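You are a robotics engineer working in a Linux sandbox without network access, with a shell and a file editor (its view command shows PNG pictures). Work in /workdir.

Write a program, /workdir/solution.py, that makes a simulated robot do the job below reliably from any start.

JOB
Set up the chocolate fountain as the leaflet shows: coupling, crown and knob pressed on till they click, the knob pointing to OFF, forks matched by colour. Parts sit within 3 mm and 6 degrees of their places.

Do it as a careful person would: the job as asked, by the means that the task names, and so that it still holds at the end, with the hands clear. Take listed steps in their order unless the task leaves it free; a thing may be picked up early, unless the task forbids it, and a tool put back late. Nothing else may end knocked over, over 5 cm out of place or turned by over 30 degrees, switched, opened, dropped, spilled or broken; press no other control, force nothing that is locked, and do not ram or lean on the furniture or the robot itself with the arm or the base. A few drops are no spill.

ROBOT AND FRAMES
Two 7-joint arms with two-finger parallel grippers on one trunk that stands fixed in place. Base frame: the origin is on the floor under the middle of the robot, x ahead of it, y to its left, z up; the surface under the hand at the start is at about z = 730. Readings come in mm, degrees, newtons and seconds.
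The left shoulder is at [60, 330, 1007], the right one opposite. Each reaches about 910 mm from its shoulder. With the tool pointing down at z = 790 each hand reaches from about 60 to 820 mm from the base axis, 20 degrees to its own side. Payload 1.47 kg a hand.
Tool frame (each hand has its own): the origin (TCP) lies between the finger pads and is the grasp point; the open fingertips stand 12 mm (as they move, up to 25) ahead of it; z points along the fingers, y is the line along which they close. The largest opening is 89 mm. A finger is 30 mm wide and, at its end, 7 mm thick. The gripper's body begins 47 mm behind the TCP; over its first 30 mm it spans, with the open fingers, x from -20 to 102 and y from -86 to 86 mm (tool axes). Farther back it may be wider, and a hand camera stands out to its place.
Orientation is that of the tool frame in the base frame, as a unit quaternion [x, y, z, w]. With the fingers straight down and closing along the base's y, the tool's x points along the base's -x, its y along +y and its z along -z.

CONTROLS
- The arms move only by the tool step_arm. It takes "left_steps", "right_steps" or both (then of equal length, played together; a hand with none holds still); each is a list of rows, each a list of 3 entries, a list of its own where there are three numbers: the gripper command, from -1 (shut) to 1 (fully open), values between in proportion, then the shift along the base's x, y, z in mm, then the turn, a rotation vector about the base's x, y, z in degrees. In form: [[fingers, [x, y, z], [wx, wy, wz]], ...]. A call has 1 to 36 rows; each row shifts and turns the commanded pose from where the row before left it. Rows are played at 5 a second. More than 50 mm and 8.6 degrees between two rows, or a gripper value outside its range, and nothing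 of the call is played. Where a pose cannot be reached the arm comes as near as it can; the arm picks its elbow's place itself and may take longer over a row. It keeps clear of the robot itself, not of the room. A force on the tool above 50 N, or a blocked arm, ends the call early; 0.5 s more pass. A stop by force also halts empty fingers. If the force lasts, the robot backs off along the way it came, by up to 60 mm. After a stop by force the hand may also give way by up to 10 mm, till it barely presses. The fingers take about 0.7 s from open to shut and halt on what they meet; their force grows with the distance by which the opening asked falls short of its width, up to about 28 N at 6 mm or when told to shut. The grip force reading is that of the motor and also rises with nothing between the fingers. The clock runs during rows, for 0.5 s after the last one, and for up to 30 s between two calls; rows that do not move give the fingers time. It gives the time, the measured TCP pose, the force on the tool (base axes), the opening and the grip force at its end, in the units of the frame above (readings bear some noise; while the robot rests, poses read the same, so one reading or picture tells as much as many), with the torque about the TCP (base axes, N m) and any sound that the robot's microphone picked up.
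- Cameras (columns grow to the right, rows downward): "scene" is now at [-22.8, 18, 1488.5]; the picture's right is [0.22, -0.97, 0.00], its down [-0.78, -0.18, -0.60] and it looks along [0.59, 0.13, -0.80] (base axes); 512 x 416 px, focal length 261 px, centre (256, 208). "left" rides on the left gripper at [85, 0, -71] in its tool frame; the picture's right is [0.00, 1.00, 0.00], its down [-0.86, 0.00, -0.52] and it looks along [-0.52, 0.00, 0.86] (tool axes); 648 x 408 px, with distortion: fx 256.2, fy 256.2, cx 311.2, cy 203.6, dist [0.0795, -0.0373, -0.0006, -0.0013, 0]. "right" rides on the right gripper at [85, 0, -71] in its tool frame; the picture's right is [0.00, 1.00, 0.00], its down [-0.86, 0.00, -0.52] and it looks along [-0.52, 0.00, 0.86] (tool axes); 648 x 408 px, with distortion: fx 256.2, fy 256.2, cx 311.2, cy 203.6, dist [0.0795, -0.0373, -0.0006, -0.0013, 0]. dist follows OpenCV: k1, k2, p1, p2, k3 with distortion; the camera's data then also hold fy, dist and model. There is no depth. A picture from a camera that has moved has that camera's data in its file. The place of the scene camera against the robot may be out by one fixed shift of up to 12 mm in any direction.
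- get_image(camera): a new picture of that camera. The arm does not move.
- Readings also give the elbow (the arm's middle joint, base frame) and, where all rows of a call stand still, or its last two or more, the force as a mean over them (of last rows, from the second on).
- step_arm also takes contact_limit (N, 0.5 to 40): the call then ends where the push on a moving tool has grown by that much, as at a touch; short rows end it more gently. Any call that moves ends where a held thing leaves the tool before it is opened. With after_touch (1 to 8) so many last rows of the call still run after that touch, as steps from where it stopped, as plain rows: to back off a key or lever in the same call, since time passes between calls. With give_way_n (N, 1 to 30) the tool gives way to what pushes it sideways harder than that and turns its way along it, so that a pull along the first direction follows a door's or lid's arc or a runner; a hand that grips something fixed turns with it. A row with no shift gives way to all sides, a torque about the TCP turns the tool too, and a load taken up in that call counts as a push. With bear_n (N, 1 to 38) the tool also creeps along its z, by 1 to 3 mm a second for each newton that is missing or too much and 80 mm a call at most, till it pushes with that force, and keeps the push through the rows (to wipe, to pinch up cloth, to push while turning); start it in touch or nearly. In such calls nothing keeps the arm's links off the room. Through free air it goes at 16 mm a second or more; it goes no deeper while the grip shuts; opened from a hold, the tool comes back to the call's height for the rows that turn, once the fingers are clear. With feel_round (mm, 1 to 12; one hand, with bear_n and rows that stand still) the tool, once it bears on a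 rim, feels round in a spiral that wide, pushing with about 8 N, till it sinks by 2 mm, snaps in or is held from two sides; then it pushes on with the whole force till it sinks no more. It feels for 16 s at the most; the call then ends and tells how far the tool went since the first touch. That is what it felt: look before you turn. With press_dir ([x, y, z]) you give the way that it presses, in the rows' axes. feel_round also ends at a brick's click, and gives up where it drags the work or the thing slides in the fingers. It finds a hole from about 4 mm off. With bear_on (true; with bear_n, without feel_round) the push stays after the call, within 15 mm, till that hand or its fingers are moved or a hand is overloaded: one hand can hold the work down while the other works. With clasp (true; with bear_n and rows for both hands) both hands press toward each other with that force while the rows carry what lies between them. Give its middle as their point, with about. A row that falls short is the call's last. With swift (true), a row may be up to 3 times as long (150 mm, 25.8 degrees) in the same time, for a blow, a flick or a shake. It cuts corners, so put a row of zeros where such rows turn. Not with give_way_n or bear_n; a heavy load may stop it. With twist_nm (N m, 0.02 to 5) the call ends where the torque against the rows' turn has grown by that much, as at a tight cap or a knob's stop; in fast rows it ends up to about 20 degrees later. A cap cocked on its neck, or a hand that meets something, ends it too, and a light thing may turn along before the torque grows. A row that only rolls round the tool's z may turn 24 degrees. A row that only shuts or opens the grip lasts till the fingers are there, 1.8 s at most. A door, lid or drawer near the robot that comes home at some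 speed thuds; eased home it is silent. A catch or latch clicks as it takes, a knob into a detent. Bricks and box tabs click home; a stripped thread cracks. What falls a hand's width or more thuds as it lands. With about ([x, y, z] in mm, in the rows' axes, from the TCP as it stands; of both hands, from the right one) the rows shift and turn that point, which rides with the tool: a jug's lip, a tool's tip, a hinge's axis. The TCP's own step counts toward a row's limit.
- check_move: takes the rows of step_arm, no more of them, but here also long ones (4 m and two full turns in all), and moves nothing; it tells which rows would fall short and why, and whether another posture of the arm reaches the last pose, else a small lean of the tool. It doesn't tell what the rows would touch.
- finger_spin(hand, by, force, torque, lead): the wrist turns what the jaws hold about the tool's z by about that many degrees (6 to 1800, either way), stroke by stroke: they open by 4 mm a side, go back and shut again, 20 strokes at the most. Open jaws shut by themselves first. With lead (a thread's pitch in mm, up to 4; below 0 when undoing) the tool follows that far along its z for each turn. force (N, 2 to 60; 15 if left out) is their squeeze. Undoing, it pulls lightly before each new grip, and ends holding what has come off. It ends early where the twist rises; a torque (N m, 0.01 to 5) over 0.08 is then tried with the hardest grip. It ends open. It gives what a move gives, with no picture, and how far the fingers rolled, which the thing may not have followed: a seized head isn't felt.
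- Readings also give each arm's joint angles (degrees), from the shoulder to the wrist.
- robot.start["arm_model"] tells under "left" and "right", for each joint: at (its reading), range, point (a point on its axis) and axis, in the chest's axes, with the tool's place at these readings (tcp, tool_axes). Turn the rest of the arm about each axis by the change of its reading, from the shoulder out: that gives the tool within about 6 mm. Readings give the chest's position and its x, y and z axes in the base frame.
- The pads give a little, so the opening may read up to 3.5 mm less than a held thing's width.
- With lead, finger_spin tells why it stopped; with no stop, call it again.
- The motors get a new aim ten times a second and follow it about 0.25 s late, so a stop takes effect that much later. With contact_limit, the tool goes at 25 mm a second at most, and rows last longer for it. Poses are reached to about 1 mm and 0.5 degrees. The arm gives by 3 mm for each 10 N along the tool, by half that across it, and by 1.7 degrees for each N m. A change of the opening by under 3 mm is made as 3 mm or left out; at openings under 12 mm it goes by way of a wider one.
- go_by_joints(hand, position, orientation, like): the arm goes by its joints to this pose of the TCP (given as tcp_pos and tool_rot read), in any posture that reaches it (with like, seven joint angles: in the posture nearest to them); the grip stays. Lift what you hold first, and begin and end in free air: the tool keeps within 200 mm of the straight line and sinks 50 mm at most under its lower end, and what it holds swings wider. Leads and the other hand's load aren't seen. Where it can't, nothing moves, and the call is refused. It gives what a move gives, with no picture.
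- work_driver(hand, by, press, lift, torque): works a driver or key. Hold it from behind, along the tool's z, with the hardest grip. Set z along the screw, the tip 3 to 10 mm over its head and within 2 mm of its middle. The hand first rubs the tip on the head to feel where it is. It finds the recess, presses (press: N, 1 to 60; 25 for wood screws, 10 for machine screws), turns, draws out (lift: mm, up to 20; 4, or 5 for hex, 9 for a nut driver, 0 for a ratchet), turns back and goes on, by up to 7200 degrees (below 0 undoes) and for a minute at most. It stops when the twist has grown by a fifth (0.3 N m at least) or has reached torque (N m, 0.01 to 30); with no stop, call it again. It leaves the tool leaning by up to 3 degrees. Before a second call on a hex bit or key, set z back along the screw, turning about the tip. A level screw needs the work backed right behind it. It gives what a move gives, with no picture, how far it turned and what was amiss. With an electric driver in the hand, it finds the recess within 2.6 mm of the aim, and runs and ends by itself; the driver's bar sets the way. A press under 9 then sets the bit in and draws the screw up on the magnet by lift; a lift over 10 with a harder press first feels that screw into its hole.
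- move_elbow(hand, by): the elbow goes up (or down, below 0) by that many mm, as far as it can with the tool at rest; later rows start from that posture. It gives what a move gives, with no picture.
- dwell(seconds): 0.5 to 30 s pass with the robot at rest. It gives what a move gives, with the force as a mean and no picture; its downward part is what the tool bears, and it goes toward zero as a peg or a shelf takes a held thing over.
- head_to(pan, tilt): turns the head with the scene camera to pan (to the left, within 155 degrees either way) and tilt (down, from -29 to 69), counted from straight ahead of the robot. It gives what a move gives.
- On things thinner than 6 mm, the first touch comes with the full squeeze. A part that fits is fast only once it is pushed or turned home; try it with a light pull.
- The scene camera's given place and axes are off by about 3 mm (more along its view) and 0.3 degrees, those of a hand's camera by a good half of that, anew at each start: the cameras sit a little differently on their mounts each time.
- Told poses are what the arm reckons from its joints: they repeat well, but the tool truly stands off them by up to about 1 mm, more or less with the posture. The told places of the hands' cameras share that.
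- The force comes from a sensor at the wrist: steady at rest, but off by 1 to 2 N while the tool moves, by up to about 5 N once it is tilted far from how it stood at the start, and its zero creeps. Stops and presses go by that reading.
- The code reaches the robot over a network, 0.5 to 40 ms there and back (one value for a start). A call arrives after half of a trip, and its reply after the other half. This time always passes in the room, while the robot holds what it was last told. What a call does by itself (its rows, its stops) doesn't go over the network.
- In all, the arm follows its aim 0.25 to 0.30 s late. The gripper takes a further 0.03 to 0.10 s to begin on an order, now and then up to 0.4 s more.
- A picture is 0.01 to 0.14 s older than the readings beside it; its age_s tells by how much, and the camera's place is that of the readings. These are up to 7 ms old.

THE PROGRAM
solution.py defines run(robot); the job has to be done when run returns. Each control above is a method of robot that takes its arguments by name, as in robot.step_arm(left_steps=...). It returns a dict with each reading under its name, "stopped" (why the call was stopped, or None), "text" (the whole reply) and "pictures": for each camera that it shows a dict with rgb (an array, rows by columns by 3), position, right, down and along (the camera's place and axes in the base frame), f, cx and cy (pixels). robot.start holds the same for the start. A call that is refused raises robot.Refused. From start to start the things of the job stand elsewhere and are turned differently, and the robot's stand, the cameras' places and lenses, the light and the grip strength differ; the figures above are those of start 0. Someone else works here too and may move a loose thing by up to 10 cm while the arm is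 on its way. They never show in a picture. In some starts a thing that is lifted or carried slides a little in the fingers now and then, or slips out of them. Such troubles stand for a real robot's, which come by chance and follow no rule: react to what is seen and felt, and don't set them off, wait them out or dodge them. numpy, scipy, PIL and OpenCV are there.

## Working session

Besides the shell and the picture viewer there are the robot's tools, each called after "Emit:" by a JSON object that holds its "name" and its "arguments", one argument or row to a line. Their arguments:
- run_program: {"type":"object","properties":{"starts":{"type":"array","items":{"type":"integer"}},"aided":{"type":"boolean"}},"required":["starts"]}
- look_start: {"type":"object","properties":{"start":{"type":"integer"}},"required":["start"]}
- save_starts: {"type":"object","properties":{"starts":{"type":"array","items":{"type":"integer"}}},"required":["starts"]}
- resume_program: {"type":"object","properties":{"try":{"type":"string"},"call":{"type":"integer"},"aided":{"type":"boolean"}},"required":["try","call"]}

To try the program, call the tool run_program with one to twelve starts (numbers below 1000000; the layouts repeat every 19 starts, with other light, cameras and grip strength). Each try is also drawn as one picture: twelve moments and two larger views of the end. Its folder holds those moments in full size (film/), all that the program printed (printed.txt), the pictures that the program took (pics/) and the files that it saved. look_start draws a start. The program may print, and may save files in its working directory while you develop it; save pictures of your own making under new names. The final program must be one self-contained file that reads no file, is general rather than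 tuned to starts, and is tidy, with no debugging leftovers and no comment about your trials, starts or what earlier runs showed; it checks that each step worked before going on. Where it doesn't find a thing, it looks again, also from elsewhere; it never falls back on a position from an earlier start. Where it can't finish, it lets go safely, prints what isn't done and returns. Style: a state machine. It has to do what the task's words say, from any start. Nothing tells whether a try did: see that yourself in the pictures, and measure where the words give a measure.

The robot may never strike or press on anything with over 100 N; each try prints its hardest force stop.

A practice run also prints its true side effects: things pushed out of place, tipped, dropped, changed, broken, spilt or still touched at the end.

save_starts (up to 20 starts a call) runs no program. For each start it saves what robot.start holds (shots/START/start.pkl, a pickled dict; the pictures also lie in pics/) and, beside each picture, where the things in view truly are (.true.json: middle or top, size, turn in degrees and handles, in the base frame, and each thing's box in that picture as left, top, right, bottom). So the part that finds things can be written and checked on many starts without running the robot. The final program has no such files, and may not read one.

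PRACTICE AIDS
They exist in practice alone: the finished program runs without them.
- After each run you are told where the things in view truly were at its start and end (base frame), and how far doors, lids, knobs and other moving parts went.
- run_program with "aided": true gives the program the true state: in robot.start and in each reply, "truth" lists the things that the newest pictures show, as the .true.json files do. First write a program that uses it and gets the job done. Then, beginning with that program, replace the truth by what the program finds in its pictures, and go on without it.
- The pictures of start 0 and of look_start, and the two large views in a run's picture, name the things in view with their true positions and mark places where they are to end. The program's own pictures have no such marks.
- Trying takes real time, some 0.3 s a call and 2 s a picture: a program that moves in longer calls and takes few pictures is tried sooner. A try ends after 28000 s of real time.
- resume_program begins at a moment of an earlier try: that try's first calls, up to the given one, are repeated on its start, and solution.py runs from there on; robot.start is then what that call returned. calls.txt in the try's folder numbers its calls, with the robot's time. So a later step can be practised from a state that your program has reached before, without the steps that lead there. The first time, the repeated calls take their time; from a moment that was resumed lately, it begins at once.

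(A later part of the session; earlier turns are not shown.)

```bash
cd /workdir; wc -l src/*.py solution.py; cat build.sh; cat src/c_table.py
```

```text
   433 src/a_shapes.py
   560 src/b_vision.py
   224 src/c_table.py
   383 src/d_arm.py
   211 src/e_plan.py
   468 src/f_job.py
  2279 solution.py
  4558 total
#!/bin/bash
# build.sh [dev [drop-probability [folder:snapshot[:last part]]]] : joins the modules into solution.py
cd /workdir; cat src/*.py > solution.py
[ "$1" = dev ] && sed -e "s/^_DROP = .*/_DROP = ${2:-0.0}/" -e "s/^_RESUME = .*/_RESUME = '$3'/" dev/hooks.py >> solution.py
python3 -c "import ast;ast.parse(open('solution.py').read())" && wc -l solution.py
# ---------------------------------------------------------------- what stands on the table

def perched(shape, pose, others):
    """Whether a tipped shape seems to lie on other things, where a gleam can pass for it."""
    places = pose(shape.middle) + corners(*[[-0.6, 0, 0.6]] * 2, [0]) * shape.radius
    under = (other.tops(at, places).max() for other, at in others if other is not FORK_BOARD)
    return pose.tilt > 10 and any(level > TABLE + 25 for level in under)


class Table:
    """What is known of the table: its bare wood, the base, the boards and the parts."""

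    AREA = ((150, -750), (1000, 850))
    CERTAIN, PLAIN, SURE, PROBABLE, LIKELY = 0.6, 0.45, 0.4, 0.3, 0.15

    def __init__(self):
        self.parts = parts_of_leaflet()
        self.base, self.boards = None, []
        self.doubtful = False    # whether things may have been pushed about since the last survey
        low, high = self.AREA
        x, y = np.meshgrid(np.arange(low[0], high[0], GRID), np.arange(low[1], high[1], GRID), indexing="ij")
        self.grid = np.dstack([x, y, np.full(x.shape, TABLE)])
        self.top = np.ones(x.shape, bool)

    def fixtures(self):
        return [(BASE, self.base), *self.boards]

    def things(self, without=None):
        """Shapes and poses of all that is known, except one part."""
        return self.fixtures() + [(part.shape, part.pose) for part in self.parts if part.pose and part is not without]

    @cached_property
    def leaflet(self):
        """The pose of the leaflet, which leans back behind the boards."""
        return Pose(np.mean([pose.p for _, pose in self.boards], axis=0) + [170, 0, 0], pitch(35))

    def obstacles(self, without=None):
        return self.things(without) + [(LEAFLET, self.leaflet)]

    def waiting(self):
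        """The parts that aren't on yet and whose seat is free, in the leaflet's order."""
        return [part for part in self.parts if not part.placed and all(other.host is not part for other in self.parts)]

    def floor(self, places):
        """The level of the table, board or base plate under each place."""
        levels = np.full(places.shape[:-1], TABLE)
        for shape, pose in self.fixtures():
            slab = shape.members[0][0]
            over = np.all(np.abs(pose.local(places) - slab.middle)[..., :2] < slab.half[:2], axis=-1)
            levels[over] = TABLE + slab.high[2]
        return levels

    def inland(self, margin):
        """For each place of the grid, whether the table goes on this far all round it."""
        return box_sum(~self.top, margin) == 0

    def find_fixtures(self, pictures):
        """Finds the base and the boards, and where there is wood; tells whether all were found."""
        rating, base = find_base(pictures)
        if rating < 0.3:
            return False
        found = [(BASE, base)]
        for shape in (FORK_BOARD, TIER_BOARD):
            _, board = best(*((rating + forks_over(pose, pictures) * (shape is FORK_BOARD), pose)
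                              for rating, pose in find_board(shape, pictures, self.AREA)
                              if rating > 0.3 and all(np.linalg.norm(pose.p - other.p) > 220 for _, other in found)))
            if not board:
                return False
            found.append((shape, board))
        self.base, self.boards = base, found[1:]
        self.match_forks(pictures)
        bare = (plan_view(pictures, "wood", self.grid + 5 * UP)[0] < 0.5).astype(np.uint8)
        self.top = cv2.morphologyEx(bare, cv2.MORPH_OPEN, np.ones((int(125 / GRID) | 1,) * 2)) == 0
        self.top |= box_sum(self.floor(self.grid) > TABLE, 30) > 0.5
        self.top &= (np.abs(self.grid - self.leaflet.p - [150, 0, 0])[..., :2] > [150, 225]).any(-1)
        return True

    def riders(self):
        """The shapes of the parts that are on, and their places in the base's frame."""
        return [(part.shape, self.base.local(part.pose.p)) for part in self.parts if part.placed]

    def base_near(self, guess, pictures, more):
        """The rating and pose of the base as it best fits pictures in which more things stand in front of it."""
        others = more + [(shape, guess @ Pose(place)) for shape, place in self.riders()]
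        pose = fit(BASE, guess, pictures, (4, 4, 1.5, 0.1, 0.1, 2), others=others)
        return edge_support(BASE, pose, pictures, others), pose

    def refit_base(self, pictures, more):
        """Measures the base anew, looking further if it isn't certainly there; tells whether it has stayed."""
        old = self.base
        rating, base = self.base_near(old, pictures, more)
        if rating < self.CERTAIN:
            whole = Group((BASE, (0, 0, 0)), *self.riders())
            nearest = min(pictures, key=lambda picture: np.linalg.norm(picture.eye - old.p))
            rivals = [self.base_near(guess, pictures, more) for guess in moved_poses(whole, old, nearest, more, 3)]
            rating, base = best((rating, base), *(rival for rival in rivals if rival[0] > 1.2 * rating))
        if rating > self.PROBABLE:
            self.base = base
        for part in self.parts:
            if part.placed:
                part.pose = self.base @ old.inverse() @ part.pose
        stayed = rating > self.PROBABLE and np.linalg.norm(base.p - old.p) < 8
        self.doubtful |= not stayed
        return stayed

    def review(self, pictures, without):
        """Measures the base and the boards anew; forgets the loose parts, except one, that have left their places."""
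        self.refit_base(pictures, [])
        for k, (shape, old) in enumerate(self.boards):
            rivals = find_board(shape, pictures, (old.p - 120, old.p + 120))
            self.boards[k] = shape, best((1.2 * edge_support(shape, old, pictures), old), *rivals)[1]
        for part in self.parts:
            if part.pose and not part.placed and part is not without:
                rating, pose = self.match(part, part.pose, pictures)
                part.pose = pose if rating > self.PROBABLE else None
        self.doubtful = False

    def on_seat(self, part, goal, picture):
        """The rating and pose of a part that sits at its goal, leans in its tube or has stopped on the way down."""
        others, guesses, matches = self.things(part), [(1.0, goal)], []
        if part.press:
            guesses += [(0.85, goal.shifted(UP * part.travel * share)) for share in (0.5, 1)]
        if part.shape is FORK:
            guesses += [(1.0, goal.turned(turn(yaw(a)[0], 3.5), goal.p + 20 * UP)) for a in range(0, 360, 60)]
        for bonus, guess in guesses:
            pose = fit(part.shape, guess, [picture], (4, 4, 1.5, 3, 3, 0.01), others=others)
            matches.append((bonus * likeness(part, pose, [picture], others), pose))
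        return best(*matches)

    def match_forks(self, pictures):
        """Gives each fork the tube whose ring has its colour."""
        ring = np.array([yaw(a)[0] for a in range(0, 360, 30)]) * 7.5
        rings = self.base(np.array([ring + (*tube, 70) for tube in TUBES]))
        shares = np.array([plan_view(pictures, colour, rings)[0].mean(1) for colour in FORK_COLOURS])
        order = max(permutations(range(len(TUBES))), key=lambda order: shares[range(len(order)), order].sum())
        for part in self.parts:
            if part.shape is FORK:
                part.seat = (*TUBES[order[FORK_COLOURS.index(part.colour)]], 20)

    def tops(self, without):
        """The level of the highest thing over each place of the grid; a fork stands in its rack, not on it."""
        tops = self.floor(self.grid)
        for shape, pose in self.things(without):
            if shape not in (FORK_BOARD, TIER_BOARD, FORK):
                near = np.linalg.norm((self.grid - pose(shape.middle))[..., :2], axis=-1) < shape.reach
                tops[near] = np.maximum(tops[near], shape.tops(pose, self.grid[near]))
        return tops

    def free_spots(self, part):
        """Level places with room all round, those nearest to the middle of the robot's reach first."""
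        ground = self.grid[::6, ::6][self.inland(90)[::6, ::6]]
        around = self.floor(ground[:, None] + corners(*[[-1, 0, 1]] * 2, [0]) * (part.shape.reach + 12))
        ground[:, 2] = around.max(1)
        off_peg = np.linalg.norm(ground - self.boards[1][1](PEG), axis=1) > part.shape.reach + 15
        ground = ground[(np.ptp(around, axis=1) == 0) & off_peg]
        room = np.min([shape.distance(pose.local(ground + 25 * UP)) for shape, pose in self.obstacles(part)
                       if shape is not TIER_BOARD], axis=0)
        away = np.linalg.norm(ground[:, :2] - (460, part.pose.p[1] / 2), axis=1)
        rating = np.minimum(room - part.shape.reach, 70) - away / 5
        return ground[peaks((rating + 1000) * (room > part.shape.reach + 15), ground, 90, 4)]

    def search(self, part, pictures, where):
        """The rating and pose of the best match for a part that rests over the marked places of the grid."""
        shape, tops = part.shape, self.tops(part)
        coloured = np.zeros(tops.shape, bool)
        for rise in (min(shape.radius, shape.height / 2), shape.height - 3):
            colour, seen = plan_view(pictures, part.colour, self.grid * [1, 1, 0] + (tops + rise)[..., None] * UP)
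            coloured |= box_sum(colour, 0.7 * shape.radius) > 0.25 * box_sum(seen, 0.7 * shape.radius) + 0.1
        poses = resting_poses(shape, tops, np.argwhere(where & coloured & self.inland(12)))
        poses[:, :2] = poses[:, :2] * GRID + self.AREA[0]
        guesses = Finder(part, pictures, self.things(part)).likeliest(poses, 5)
        return best(*(self.match(part, guess, pictures) for guess in guesses))

    def around(self, place, radius):
        return np.linalg.norm((self.grid - place)[..., :2], axis=-1) < radius

    def untried(self, part):
        """All places but those where the last close looks didn't show the part."""
        return ~np.any([~self.top, *(self.around(ghost, 20) for ghost in part.ghosts[-2:])], axis=0)

    def possible(self, part, pose):
        """1, or less for a pose at the table's very edge or sunk into what is under it; a cup may stand in a well."""
        if not self.inland(12)[self.around(pose(part.shape.middle), GRID)].any():
            return 0.5
        points = pose(part.shape.rims[0])
        sunk = (self.floor(points[:, None] + corners([-9, 9], [-9, 9], [0])).min(1) - points[:, 2]).max()
        return 1.0 if part.shape is CUP else 1 - 0.4 * ramp(sunk, 2.5, 5)

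    def match(self, part, guess, pictures):
        """The rating and pose of the part as it best fits the pictures near a guess."""
        middle = guess(part.shape.middle)
        others = [(shape, pose) for shape, pose in self.things(part)
                  if np.linalg.norm(pose(shape.middle) - middle) < shape.reach + 150 and shape is not TIER_BOARD]
        pictures = [picture for picture in pictures if picture.shows(guess(part.shape.skin[0][::20])).mean() > 0.4]
        pictures = sorted(pictures, key=lambda picture: np.linalg.norm(picture.eye - middle))[:4]
        feet = middle + corners(*[[-1, 0, 1]] * 2, [0]) * part.shape.radius
        if part.shape is FORK and guess.tilt >= 10:
            guess = along_handle(part, fit(FORK, guess, pictures, FREE, others=others), pictures, others)
            feet = guess(np.outer([0, *HANDLE], UP))
        levels = np.unique(self.floor(feet))
        rating, pose = best(*((bonus * self.possible(part, pose) * likeness(part, pose, pictures, others), pose)
                              for bonus, pose in settle(part.shape, guess, pictures, others, levels)))
        rating *= 0.5 + 0.5 * surround_support(part.shape, pose, pictures, others)
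        return rating * (ramp(rating, 0.3, 0.5) if perched(part.shape, pose, others) else 1), pose

    def recognise(self, part, pictures):
        """The rating and pose of a part in close pictures of where it should be; it may have been moved."""
        place = part.middle
        found = best(self.match(part, part.pose, pictures), self.search(part, pictures, self.around(place, 25)))
        if found[0] > self.SURE:
            return found
        return best(found, self.search(part, pictures, self.around(place, 130) & self.untried(part)))

    def find_parts(self, pictures):
        """Looks for the parts whose place isn't known, the plainest to see first."""
        order = ("basin", "raspberries", "marshmallows", "tier", "fork", "knob", "auger", "crown", "tower", "coupling")
        for part in (part for word in order for part in self.parts if word in part.name and not part.pose):
            bare, untried = self.tops(part) <= TABLE + BOARD_HEIGHT, self.untried(part)
            rating, pose = self.search(part, pictures, untried & bare)
            if rating < self.SURE:
                rating, pose = best((rating, pose), self.search(part, pictures, untried & ~bare))
            part.pose = pose if rating > self.LIKELY else None
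```

```bash
cd /workdir; cat dev/t1.py; cat tmp/ed.py
```

```text
from view import *
import collections
R=collections.defaultdict(list)
for f in sorted(glob.glob('/workdir/runs/02[456]_start*/p*_check.pkl')):
    if not any(k in f for k in ('auger','tower','raspb','marsh','basin','large','middle','small')): continue
    pic=get(os.path.dirname(f),int(os.path.basename(f)[1:4])); t=pic.table; part=pic.part
    if not pic.goal or 'start222' in f and part.name=='tower': continue
    t.refit_base([pic],[(part.shape,t.base@pic.goal)])
    for down in (0,8,14):
        goal=(t.base@pic.goal).shifted(-UP*down); r,pose=t.on_seat(part,goal,pic); off=pose(part.shape.middle)-goal(part.shape.middle)
        R[part.name,down].append((r,r>.3 and np.linalg.norm(off[:2])<3 and abs(off[2])<4 and pose.tilt<6))
for k,v in R.items(): print(k,len(v),'pass',sum(x[1] for x in v),np.percentile([x[0] for x in v],[0,50,100]))
import re
def sub(f,a,b,n=1):
    s=open(f).read(); assert s.count(a)>=1,(f,a); assert n!=1 or s.count(a)==1,(f,a,s.count(a)); open(f,'w').write(s.replace(a,b))
A,B,C,D,E,F=['/workdir/src/'+x+'.py' for x in ('a_shapes','b_vision','c_table','d_arm','e_plan','f_job')]
```

```bash
cd /workdir; cat src/f_job.py
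```

```text
# ---------------------------------------------------------------- the job

class State(Enum):
    SURVEY = auto()
    SEARCH = auto()
    FIND = auto()
    PICK = auto()
    PUT_DOWN = auto()
    CARRY = auto()
    SEAT = auto()
    PRESS = auto()
    DIAL = auto()
    CHECK = auto()
    DONE = auto()


class Job:
    """The state machine. Each state's method does one step, checks it and names the next state."""

    MOST_STEPS, MOST_FAILURES = 260, 14
    OFF = 90                     # where the knob's mark points, from the base's x
    AROUND = np.array([(0, -1), (1, 0), (0, 1), (-1, 0)])
    SURVEY_SHIFTS = np.array([(0, 0, 0), (40, 45, 0), (-20, -45, 0), (40, -45, 0), (-20, 45, 0)])
    NUDGES = np.array([np.zeros(3)] * 2 + [1.3 * yaw(a)[0] for a in (180, 60, 300, 120, 240, 0)])

    def __init__(self, robot):
        self.robot = robot
        self.arms = [Arm(robot, "left"), Arm(robot, "right")]
        self.table = Table()
        self.arm = None          # the arm at work; the other one is at home
        self.plan = None
        self.held = None         # the pose of the part in the tool's frame, while it is gripped
        self.goal = None         # its pose in the base's frame, unless it is only to be put down
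        self.origin = None       # where it was taken from
        self.surveys = 0
        self.begin(self.table.parts[0])

    def run(self):
        state = State.SURVEY
        for _ in range(self.MOST_STEPS):
            try:
                state = getattr(self, state.name.lower())()
            except (StepFailed, self.robot.Refused, ValueError) as failure:
                print(f"{self.part.name}: {failure}")
                state = self.recover(state)
            if state is State.DONE:
                break
        self.finish()

    def begin(self, part, aside=False, host=None):
        """Turns to a part: to put it on, to set it aside, or to leave it in another fork's tube."""
        self.part, self.aside, part.host = part, aside, host
        self.last_seen, self.slipped, self.clicked = part.pose and part.middle, False, False
        self.presses = self.turns = self.failures = 0
        for arm in self.arms:
            arm.shunned.clear()
        return State.FIND

    def next_part(self):
        waiting = self.table.waiting()
        return self.begin(waiting[0]) if waiting else State.DONE

    def clear_the_way(self):
        """Turns to the loose part that is in the way of this one."""
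        other = None if self.aside or self.part.host else in_the_way(self.arms, self.part, self.goals(), self.table)
        hosts = [fork for fork in self.table.waiting() if fork.shape is FORK and fork is not other and not fork.host]
        if not other or other.shape is FORK and not hosts:
            raise StepFailed("no grasp leads to its place")
        return self.begin(other, host=hosts[-1]) if other.shape is FORK else self.begin(other, aside=True)

    # ------------------------------------------------------------ moving about

    def load(self):
        """The balls of the fingers and of what they hold, in the tool's frame."""
        if self.held:
            return loaded_balls(self.part, self.held, self.arm.opening)
        return finger_balls(self.arm.asked)

    def obstacles(self):
        return self.table.obstacles(self.part if self.held else None)

    def travel(self, goal, then=(), more=()):
        """Goes to a pose; a cup is carried gently, and low where that can be done."""
        arm, things = self.arm, [*self.obstacles(), *more]
        if self.held and self.part.shape is CUP and np.linalg.norm((goal.p - arm.pose.p)[:2]) > 30:
            ways = low_routes(arm, self.part, self.held, arm.opening, arm.pose, goal, self.table)
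            arm.follow(next((way for way in ways if arm.effort([*way, *then], things) < 8), []), 24)
        arm.travel(goal, things, self.load(), then, loaded=bool(self.held))

    def use(self, arm):
        """Sends the arm that has worked so far home if it is another one's turn."""
        if self.arm and self.arm is not arm:
            self.arm.go_home(self.obstacles(), self.load(), [self.arm.home])
        self.arm = arm

    def spread_fingers(self):
        """Has the fingers open wide as the hand goes on; it rises first if they have no room for that."""
        if self.arm.asked < OPEN:
            self.arm.rise(free_to_open(self.arm.pose, UP, self.obstacles()).p[2])
            self.arm.asked = OPEN

    def view(self, place, distance, offset):
        """A picture of a place; the arm at work takes it, unless the other one is much better placed."""
        views = [(*arm.viewpoint(place, distance, offset, self.obstacles()), arm) for arm in self.arms]
        cost, pose, arm = min(views, key=lambda view: view[0] + 4 * (view[2] is not self.arm))
        if not np.isfinite(cost):
            raise OutOfReach("there is no room for the hand")
        self.use(arm)
        self.spread_fingers()
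        self.travel(pose)
        return arm.look()

    def view_of(self, part, offset):
        return self.view(part.middle, part.shape.height / 2 + 165, offset)

    def goals(self):
        turns = [self.OFF] if self.part.name == "knob" else AZIMUTHS
        return [self.table.base @ Pose(self.part.target, yaw(a)) for a in turns]

    def way_of(self, plan):
        """The waypoints of the tool from gripping the part to letting it go."""
        arm, part, grasp, things = plan.arm, self.part, plan.grasp, self.table.obstacles(self.part)
        start, end, held = part.pose @ grasp.tool, plan.goal @ grasp.tool, grasp.tool.inverse()
        lifted, hover = start.shifted(UP * part.lift), end.shifted(UP * (part.lift if plan.relay else part.hover))
        ways = low_routes(arm, part, held, grasp.width, lifted, hover, self.table) if part.shape is CUP else []
        route = next((way for way in ways if arm.from_home(way, things, finger_balls(OPEN))[1] < 4), None)
        route = route or arm.route(lifted, hover, things, loaded_balls(part, held, grasp.width))
        return [start, *route, end.shifted(UP * grasp.short)]

    def choose_plan(self, direct, relay):
        """The cheapest of a few plans, with what the joints make of its whole way counted in; or None."""
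        part, things, rated = self.part, self.table.obstacles(self.part), []
        arms = sorted(self.arms, key=lambda arm: arm is not self.arm)
        while len(rated) < 4:
            plan = direct and best_plan(arms, part, part.pose, self.goals(), things, part.hover + 15, part.most_short)
            plan = plan or relay and relay_plan(arms, part, self.goals(), self.table)
            if not plan:
                break
            way = self.way_of(plan)
            effort = plan.arm.from_home([way[1], *way], things, finger_balls(OPEN))[1]
            rated.append((-plan.cost - effort, plan))
            if effort < 4:
                break
            plan.arm.shunned += [way[0], way[-1]]
        return best(*rated)[1]

    # ------------------------------------------------------------ handling the part

    def holds(self):
        return self.held and self.arm.opening > self.part.narrowest - 4

    def may_have_slid(self, by):
        return by < longest_slide(self.part.shape, self.arm.pose @ self.held, self.arm.pose, self.arm.opening)

    def near_seat(self, place):
        return np.linalg.norm((place - self.table.base(self.part.target))[:2]) < 25

    def take(self):
        """Comes down over the part, looks once more and grips it."""
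        arm, part, grasp = self.plan.arm, self.part, self.plan.grasp
        self.use(arm)
        self.spread_fingers()
        way = self.way_of(self.plan)
        tool, top, out = way[0], part.pose(part.shape.rims[0])[:, 2].max(), way_out(way[0])
        height = max(top + 16 - tool.p[2] - pad_corners(tool.R, grasp.width)[:, 2].min(), 25)
        above = free_to_open(tool.shifted(out * height), out, self.obstacles())
        self.travel(above, way)
        arm.confirm(way)
        picture, others = arm.look(), self.table.things(part)
        pose = fit(part.shape, part.pose, [picture], (3, 3, 1, 1, 1, 0.01), others=others, axes=np.eye(3))
        rating = likeness(part, pose, [picture], others)
        if np.linalg.norm(pose.p - part.pose.p) > 5 or rating < self.table.LIKELY:
            raise StepFailed("it has moved")
        part.pose, arm.asked = pose, grasp.width + PLAY
        arm.move((pose @ grasp.tool).shifted(above.p - tool.p - 6 * out), pace=2)
        if not arm.feel(pose @ grasp.tool, 6, 4):
            raise StepFailed("the fingers met something")
        arm.grip(0)
        if abs(arm.opening + 1 - grasp.width) > 3.5:
            arm.grip(grasp.width + PLAY)
            if rating < self.table.PLAIN:
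                part.lose(part.middle)
            raise StepFailed("the grip is not as wide as the part")
        held = arm.pose.inverse() @ pose
        self.held = held.shifted([0, -held(part.shape.middle)[1], 0])

    def lift(self):
        """Raises the held part till it is clear of what it stood on or in."""
        part, pose = self.part, self.arm.pose @ self.held
        over_seat = self.table.base(part.target)[2] + part.hover - pose.p[2]
        self.arm.move(self.arm.pose.shifted(UP * (max(over_seat, 5) if self.near_seat(pose.p) else part.lift)), pace=12)

    def let_go(self):
        """Opens the fingers and draws them up till they are clear of the part."""
        arm = self.arm
        self.part.pose, self.held = arm.pose @ self.held, None
        arm.grip(self.plan.grasp.width + PLAY)
        top = max(pose(shape.rims[0])[:, 2].max() for shape, pose in self.table.things()
                  if isinstance(shape, Lathe) and np.linalg.norm((pose.p - self.part.pose.p)[:2]) < 30)
        arm.rise(top + 45)

    def over_goal(self, height):
        return (self.table.base @ self.goal).shifted(UP * height) @ self.held.inverse()

    def height_left(self):
        return (self.arm.pose @ self.held).p[2] - (self.table.base @ self.goal).p[2]

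    def push(self, home, forces):
        """Pushes harder and harder till the part clicks."""
        for force in forces:
            if not self.clicked:
                self.arm.feel(home.shifted(-UP * (force / 3 + 3)), force, 1.2)
                self.clicked = self.arm.clicked

    def askew(self, pose, picture):
        """By how much the knob's mark misses OFF, or None if it doesn't show; other parts have no direction."""
        if self.part.name != "knob":
            return 0.0
        marked = along_mark(self.part.shape, pose, [picture])
        return marked and wrap(heading(marked.R[:, 0]) - heading(self.table.base.R[:, 0]) - self.OFF)

    def take_aim(self):
        """Measures the part in the fingers and the base in one picture, so that the camera's errors cancel."""
        part, picture = self.part, self.arm.look()
        pose = in_fingers(part.shape, picture.tool @ self.held, picture)
        if part.name == "knob":
            pose = along_mark(part.shape, pose, [picture]) or pose
        self.held = picture.tool.inverse() @ pose
        if not self.table.refit_base([picture], [(part.shape, pose)]):
            raise BaseMoved("the base isn't where it was")

    # ------------------------------------------------------------ the states

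    def survey(self):
        """Looks over the whole table, each time from other places, and finds the base, the boards and the parts."""
        self.use(None)
        for arm in self.arms:
            arm.grip(OPEN)
            arm.rise(1070)
        shift = self.SURVEY_SHIFTS[self.surveys % len(self.SURVEY_SHIFTS)]
        tours = [[looking_at(np.array([x, y, TABLE]) + shift, 0, CAMERA_DOWN, 390)
                  for y, rows in zip(columns, ((320, 490, 660), (660, 490, 320))) for x in rows]
                 for columns in ((520, 230), (-330, -60))]
        for arm, tour in zip(self.arms, tours):
            arm.swing_home([*tour, arm.home], [])
        pictures = []
        for arm, tour in zip(self.arms, tours):
            shots = []
            for pose in tour:
                arm.try_move(pose)
                shots.append(arm.shot())
            arm.try_move(arm.home)
            if not self.surveys:
                arm.calibration = calibrate([Picture(*shot, Calibration()) for shot in shots])
            pictures += [Picture(*shot, arm.calibration) for shot in shots]
        self.surveys += 1
        if self.table.base:
            self.table.review(pictures, self.part)
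        elif not self.table.find_fixtures(pictures):
            raise StepFailed("the base or a board isn't in sight")
        self.table.find_parts(pictures)
        if not self.part.pose:
            raise StepFailed("it isn't in sight")
        return State.FIND

    def search(self):
        """Looks for a lost part round the place where it was last seen."""
        part, table, place = self.part, self.table, self.last_seen * [1, 1, 0] + UP * (TABLE + 20)
        pictures = [self.view(place, 260, offset) for offset in 90 * self.AROUND]
        rating, pose = table.search(part, pictures, table.around(place, 200) & table.untried(part))
        part.pose = pose if rating > table.LIKELY else None
        return State.FIND if part.pose else State.SURVEY

    def find(self):
        """Looks at the next part from close by and plans how to take it."""
        part, table = self.part, self.table
        if not part.pose or table.doubtful:
            return State.SURVEY
        place, upright = part.middle, part.pose.tilt < 10
        plan = self.choose_plan(direct=True, relay=False)
        self.use(plan.arm if plan else self.arm)
        pictures = [self.view_of(part, offset) for offset in (45 * self.AROUND[::2] if upright else 70 * self.AROUND)]
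        rating, part.pose = table.recognise(part, pictures)
        moved = part.pose and np.linalg.norm(part.middle - place) > 30
        if rating < (table.LIKELY if moved else table.PROBABLE * 0.9 ** min(self.failures, 4)):
            part.lose(place)
            raise StepFailed("it isn't where it was")
        if moved or upright and part.pose.tilt >= 10:
            return State.FIND
        self.last_seen = part.middle if rating > table.SURE or self.last_seen is None else self.last_seen
        turned = along_mark(part.shape, part.pose, pictures) if part.name == "knob" else part.pose
        part.pose = turned or part.pose
        self.plan = self.choose_plan(direct=turned and not self.aside, relay=True)
        if not self.plan:
            return self.clear_the_way()
        self.goal = None if self.plan.relay else table.base.inverse() @ self.plan.goal
        return State.PICK

    def pick(self):
        """Grips the part and lifts it."""
        self.take()
        self.origin, self.slipped, self.presses = self.part.pose, False, 0
        self.lift()
        return State.CARRY if self.goal else State.PUT_DOWN

    def put_down(self):
        """Sets the part down where the plan says, to take it anew from there."""
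        tool = self.plan.goal @ self.held.inverse()
        self.travel(tool.shifted(UP * self.part.lift), [tool])
        self.arm.feel(tool.shifted(UP * (self.plan.grasp.short - 3)), 4, 2)
        if not self.holds():
            raise StepFailed("it slipped")
        early = self.arm.pose.p[2] - tool.p[2]
        if early > 15 and not self.may_have_slid(early):
            raise StepFailed("it caught on the way down")
        self.let_go()
        return self.next_part() if self.aside else State.FIND

    def carry(self):
        """Brings the part over its place; beside it, where the seat shows better, it takes aim for a first time."""
        part, arm = self.part, self.arm
        hover, seated = self.over_goal(part.hover), self.over_goal(self.plan.grasp.short)
        back = -unit(hover.R[:, 0] * [1, 1, 0])
        options = corners(np.array([0, 25, 50, -25]), [0], [0] if part.shape is CUP else np.arange(0, 120, 15))
        poses = [hover.shifted(back * (part.shape.radius + 25 + by) + UP * up) for by, _, up in options]
        leeway = [] if part.shape is CUP else [(LEEWAY, self.table.base)]
        costs = np.abs(options) @ [1 / 15, 0, 1 / 30]
        cost, beside = arm.roomiest(poses, costs, self.obstacles() + leeway, self.load(), min(0.7 * part.headroom, 15))
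        if np.isfinite(cost):
            with suppress(OutOfReach, BaseMoved):
                self.travel(beside, [hover, seated], leeway)
                self.take_aim()
        self.travel(self.over_goal(part.hover), [self.over_goal(self.plan.grasp.short)])
        self.take_aim()
        return State.SEAT

    def seat(self):
        """Lowers the part onto its seat, presses it home if it clicks, and lets go.

        A part that stops early at one height, however it is nudged, has slid in the fingers and is down.
        """
        arm, part, short = self.arm, self.part, self.plan.grasp.short
        height, force, stops = part.hover - 5, 4, []
        for nudge in self.NUDGES * (1 + self.failures % 2):
            if stops:
                arm.move(arm.pose.shifted(UP * 5))
                self.take_aim()
                height, force = self.height_left(), 8
            arm.move(self.over_goal(height).shifted(nudge), pace=8)
            arm.feel(self.over_goal(short - 3 - (force + part.drag) / 3).shifted(nudge), force + part.drag, 1.6)
            self.clicked = bool(part.press) and arm.clicked
            if not self.holds():
                raise StepFailed("it slipped")
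            if self.clicked or self.height_left() < part.most_left:
                break
            stops.append(arm.pose.p[2])
        else:
            if np.ptp(stops[-5:]) > 2.5 or not self.may_have_slid(self.height_left()):
                raise StepFailed("it caught on the way down")
        if part.press and not short:
            self.push(self.over_goal(0), (12, 15, 18, 21, 24))
        self.let_go()
        return State.PRESS if part.press and short and not self.clicked else State.CHECK

    def press(self):
        """Pushes the part home with the fingertips."""
        part = self.part
        part.pose = self.table.base @ self.goal
        arm, tool = press_plan(self.arms, self.arm, part, self.table.obstacles(part))
        self.use(arm)
        arm.grip(part.press[1])
        self.travel(tool.shifted(UP * (part.travel + 8)), [tool])
        self.presses += 1
        self.push(tool, (14, 22, 30, 38))
        arm.rise(tool.p[2] + 30)
        return State.CHECK

    def dial(self):
        """Grips the knob where it sits and turns its mark to OFF."""
        self.turns += 1
        if self.turns > 3:
            raise StepFailed("it won't turn to OFF")
        self.take()
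        pose, goal = self.part.pose, self.table.base @ self.goal
        self.arm.move(self.arm.pose.turned(yaw(wrap(heading(goal.R[:, 0]) - heading(pose.R[:, 0]))), pose.p))
        self.let_go()
        return State.CHECK

    def check(self):
        """Looks whether the part sits at its place; one that has slipped has to show more plainly."""
        part, table = self.part, self.table
        part.pose = table.base @ self.goal
        for offset in -45 * self.AROUND[::2]:
            picture = self.view_of(part, offset)
            table.refit_base([picture], [(part.shape, table.base @ self.goal)])
            goal = table.base @ self.goal
            rating, pose = table.on_seat(part, goal, picture)
            off = pose(part.shape.middle) - goal(part.shape.middle)
            seen = rating > (table.PLAIN if self.slipped else table.PROBABLE)
            centred = seen and np.linalg.norm(off[:2]) < part.most_off and pose.tilt < 6
            askew = self.askew(pose, picture)
            if self.clicked and askew and abs(askew) > 3 + min(self.turns, 2):
                part.pose = goal @ Pose(R=yaw(askew))
                return State.DIAL
            if self.clicked or centred and abs(off[2]) < 4 and not part.press:
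                part.pose, part.placed = goal, not part.host
                return self.next_part()
            if centred and part.press and self.presses < 3 and askew is not None and abs(askew) < 5:
                return State.PRESS
        self.last_seen, part.pose = goal.p, pose if rating > table.PLAIN else None
        raise StepFailed("it doesn't sit at its place")

    def recover(self, failed):
        """Backs off after a failed step and names the state to go on with."""
        part, arm = self.part, self.arm
        self.failures += 1
        if self.failures >= self.MOST_FAILURES:
            return State.DONE
        if not arm:
            return State.SURVEY
        self.table.doubtful |= self.failures % 3 == 0 or failed is State.CARRY and bool(self.holds())
        if arm.crashed and not self.holds():
            print(f"{part.name}: it has fallen and broken")
            return State.DONE
        try:
            if self.holds() and self.clicked:
                self.let_go()
            elif self.holds():
                self.lift()
                if self.goal and failed is not State.CARRY and self.failures % 3:
                    return State.CARRY
                self.goal, self.plan.goal = None, self.origin
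                return State.PUT_DOWN
            else:
                if self.held:
                    self.last_seen, self.slipped = (arm.pose @ self.held).p, True
                    self.held = part.pose = None
                    arm.grip(min(arm.opening + PLAY, OPEN))
                arm.rise(arm.pose.p[2] + 40)
        except (StepFailed, self.robot.Refused):
            return self.recover(failed)
        under_way = self.goal and failed in (State.CARRY, State.SEAT, State.PRESS)
        if self.clicked or under_way and self.near_seat(self.last_seen):
            return State.CHECK
        if part.pose:
            return State.FIND
        look_widely = self.last_seen is None or failed is not State.SURVEY and len(part.ghosts) % 2
        return State.SURVEY if look_widely else State.SEARCH

    def finish(self):
        """Sets down what the hand still holds, clears the hands and tells what isn't done."""
        with suppress(StepFailed, self.robot.Refused):
            if self.holds():
                self.plan.goal = self.origin
                self.put_down()
        with suppress(StepFailed, self.robot.Refused):
            if self.holds():
                self.arm.feel(self.arm.pose.shifted(-UP * 300), 4, 4)
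                self.let_go()
        with suppress(StepFailed, self.robot.Refused):
            self.held = None
            self.use(None)
        left = [part.name for part in self.table.parts if not part.placed]
        print("Not done: " + ", ".join(left) if left else "The fountain is set up.")


def run(robot):
    Job(robot).run()
```

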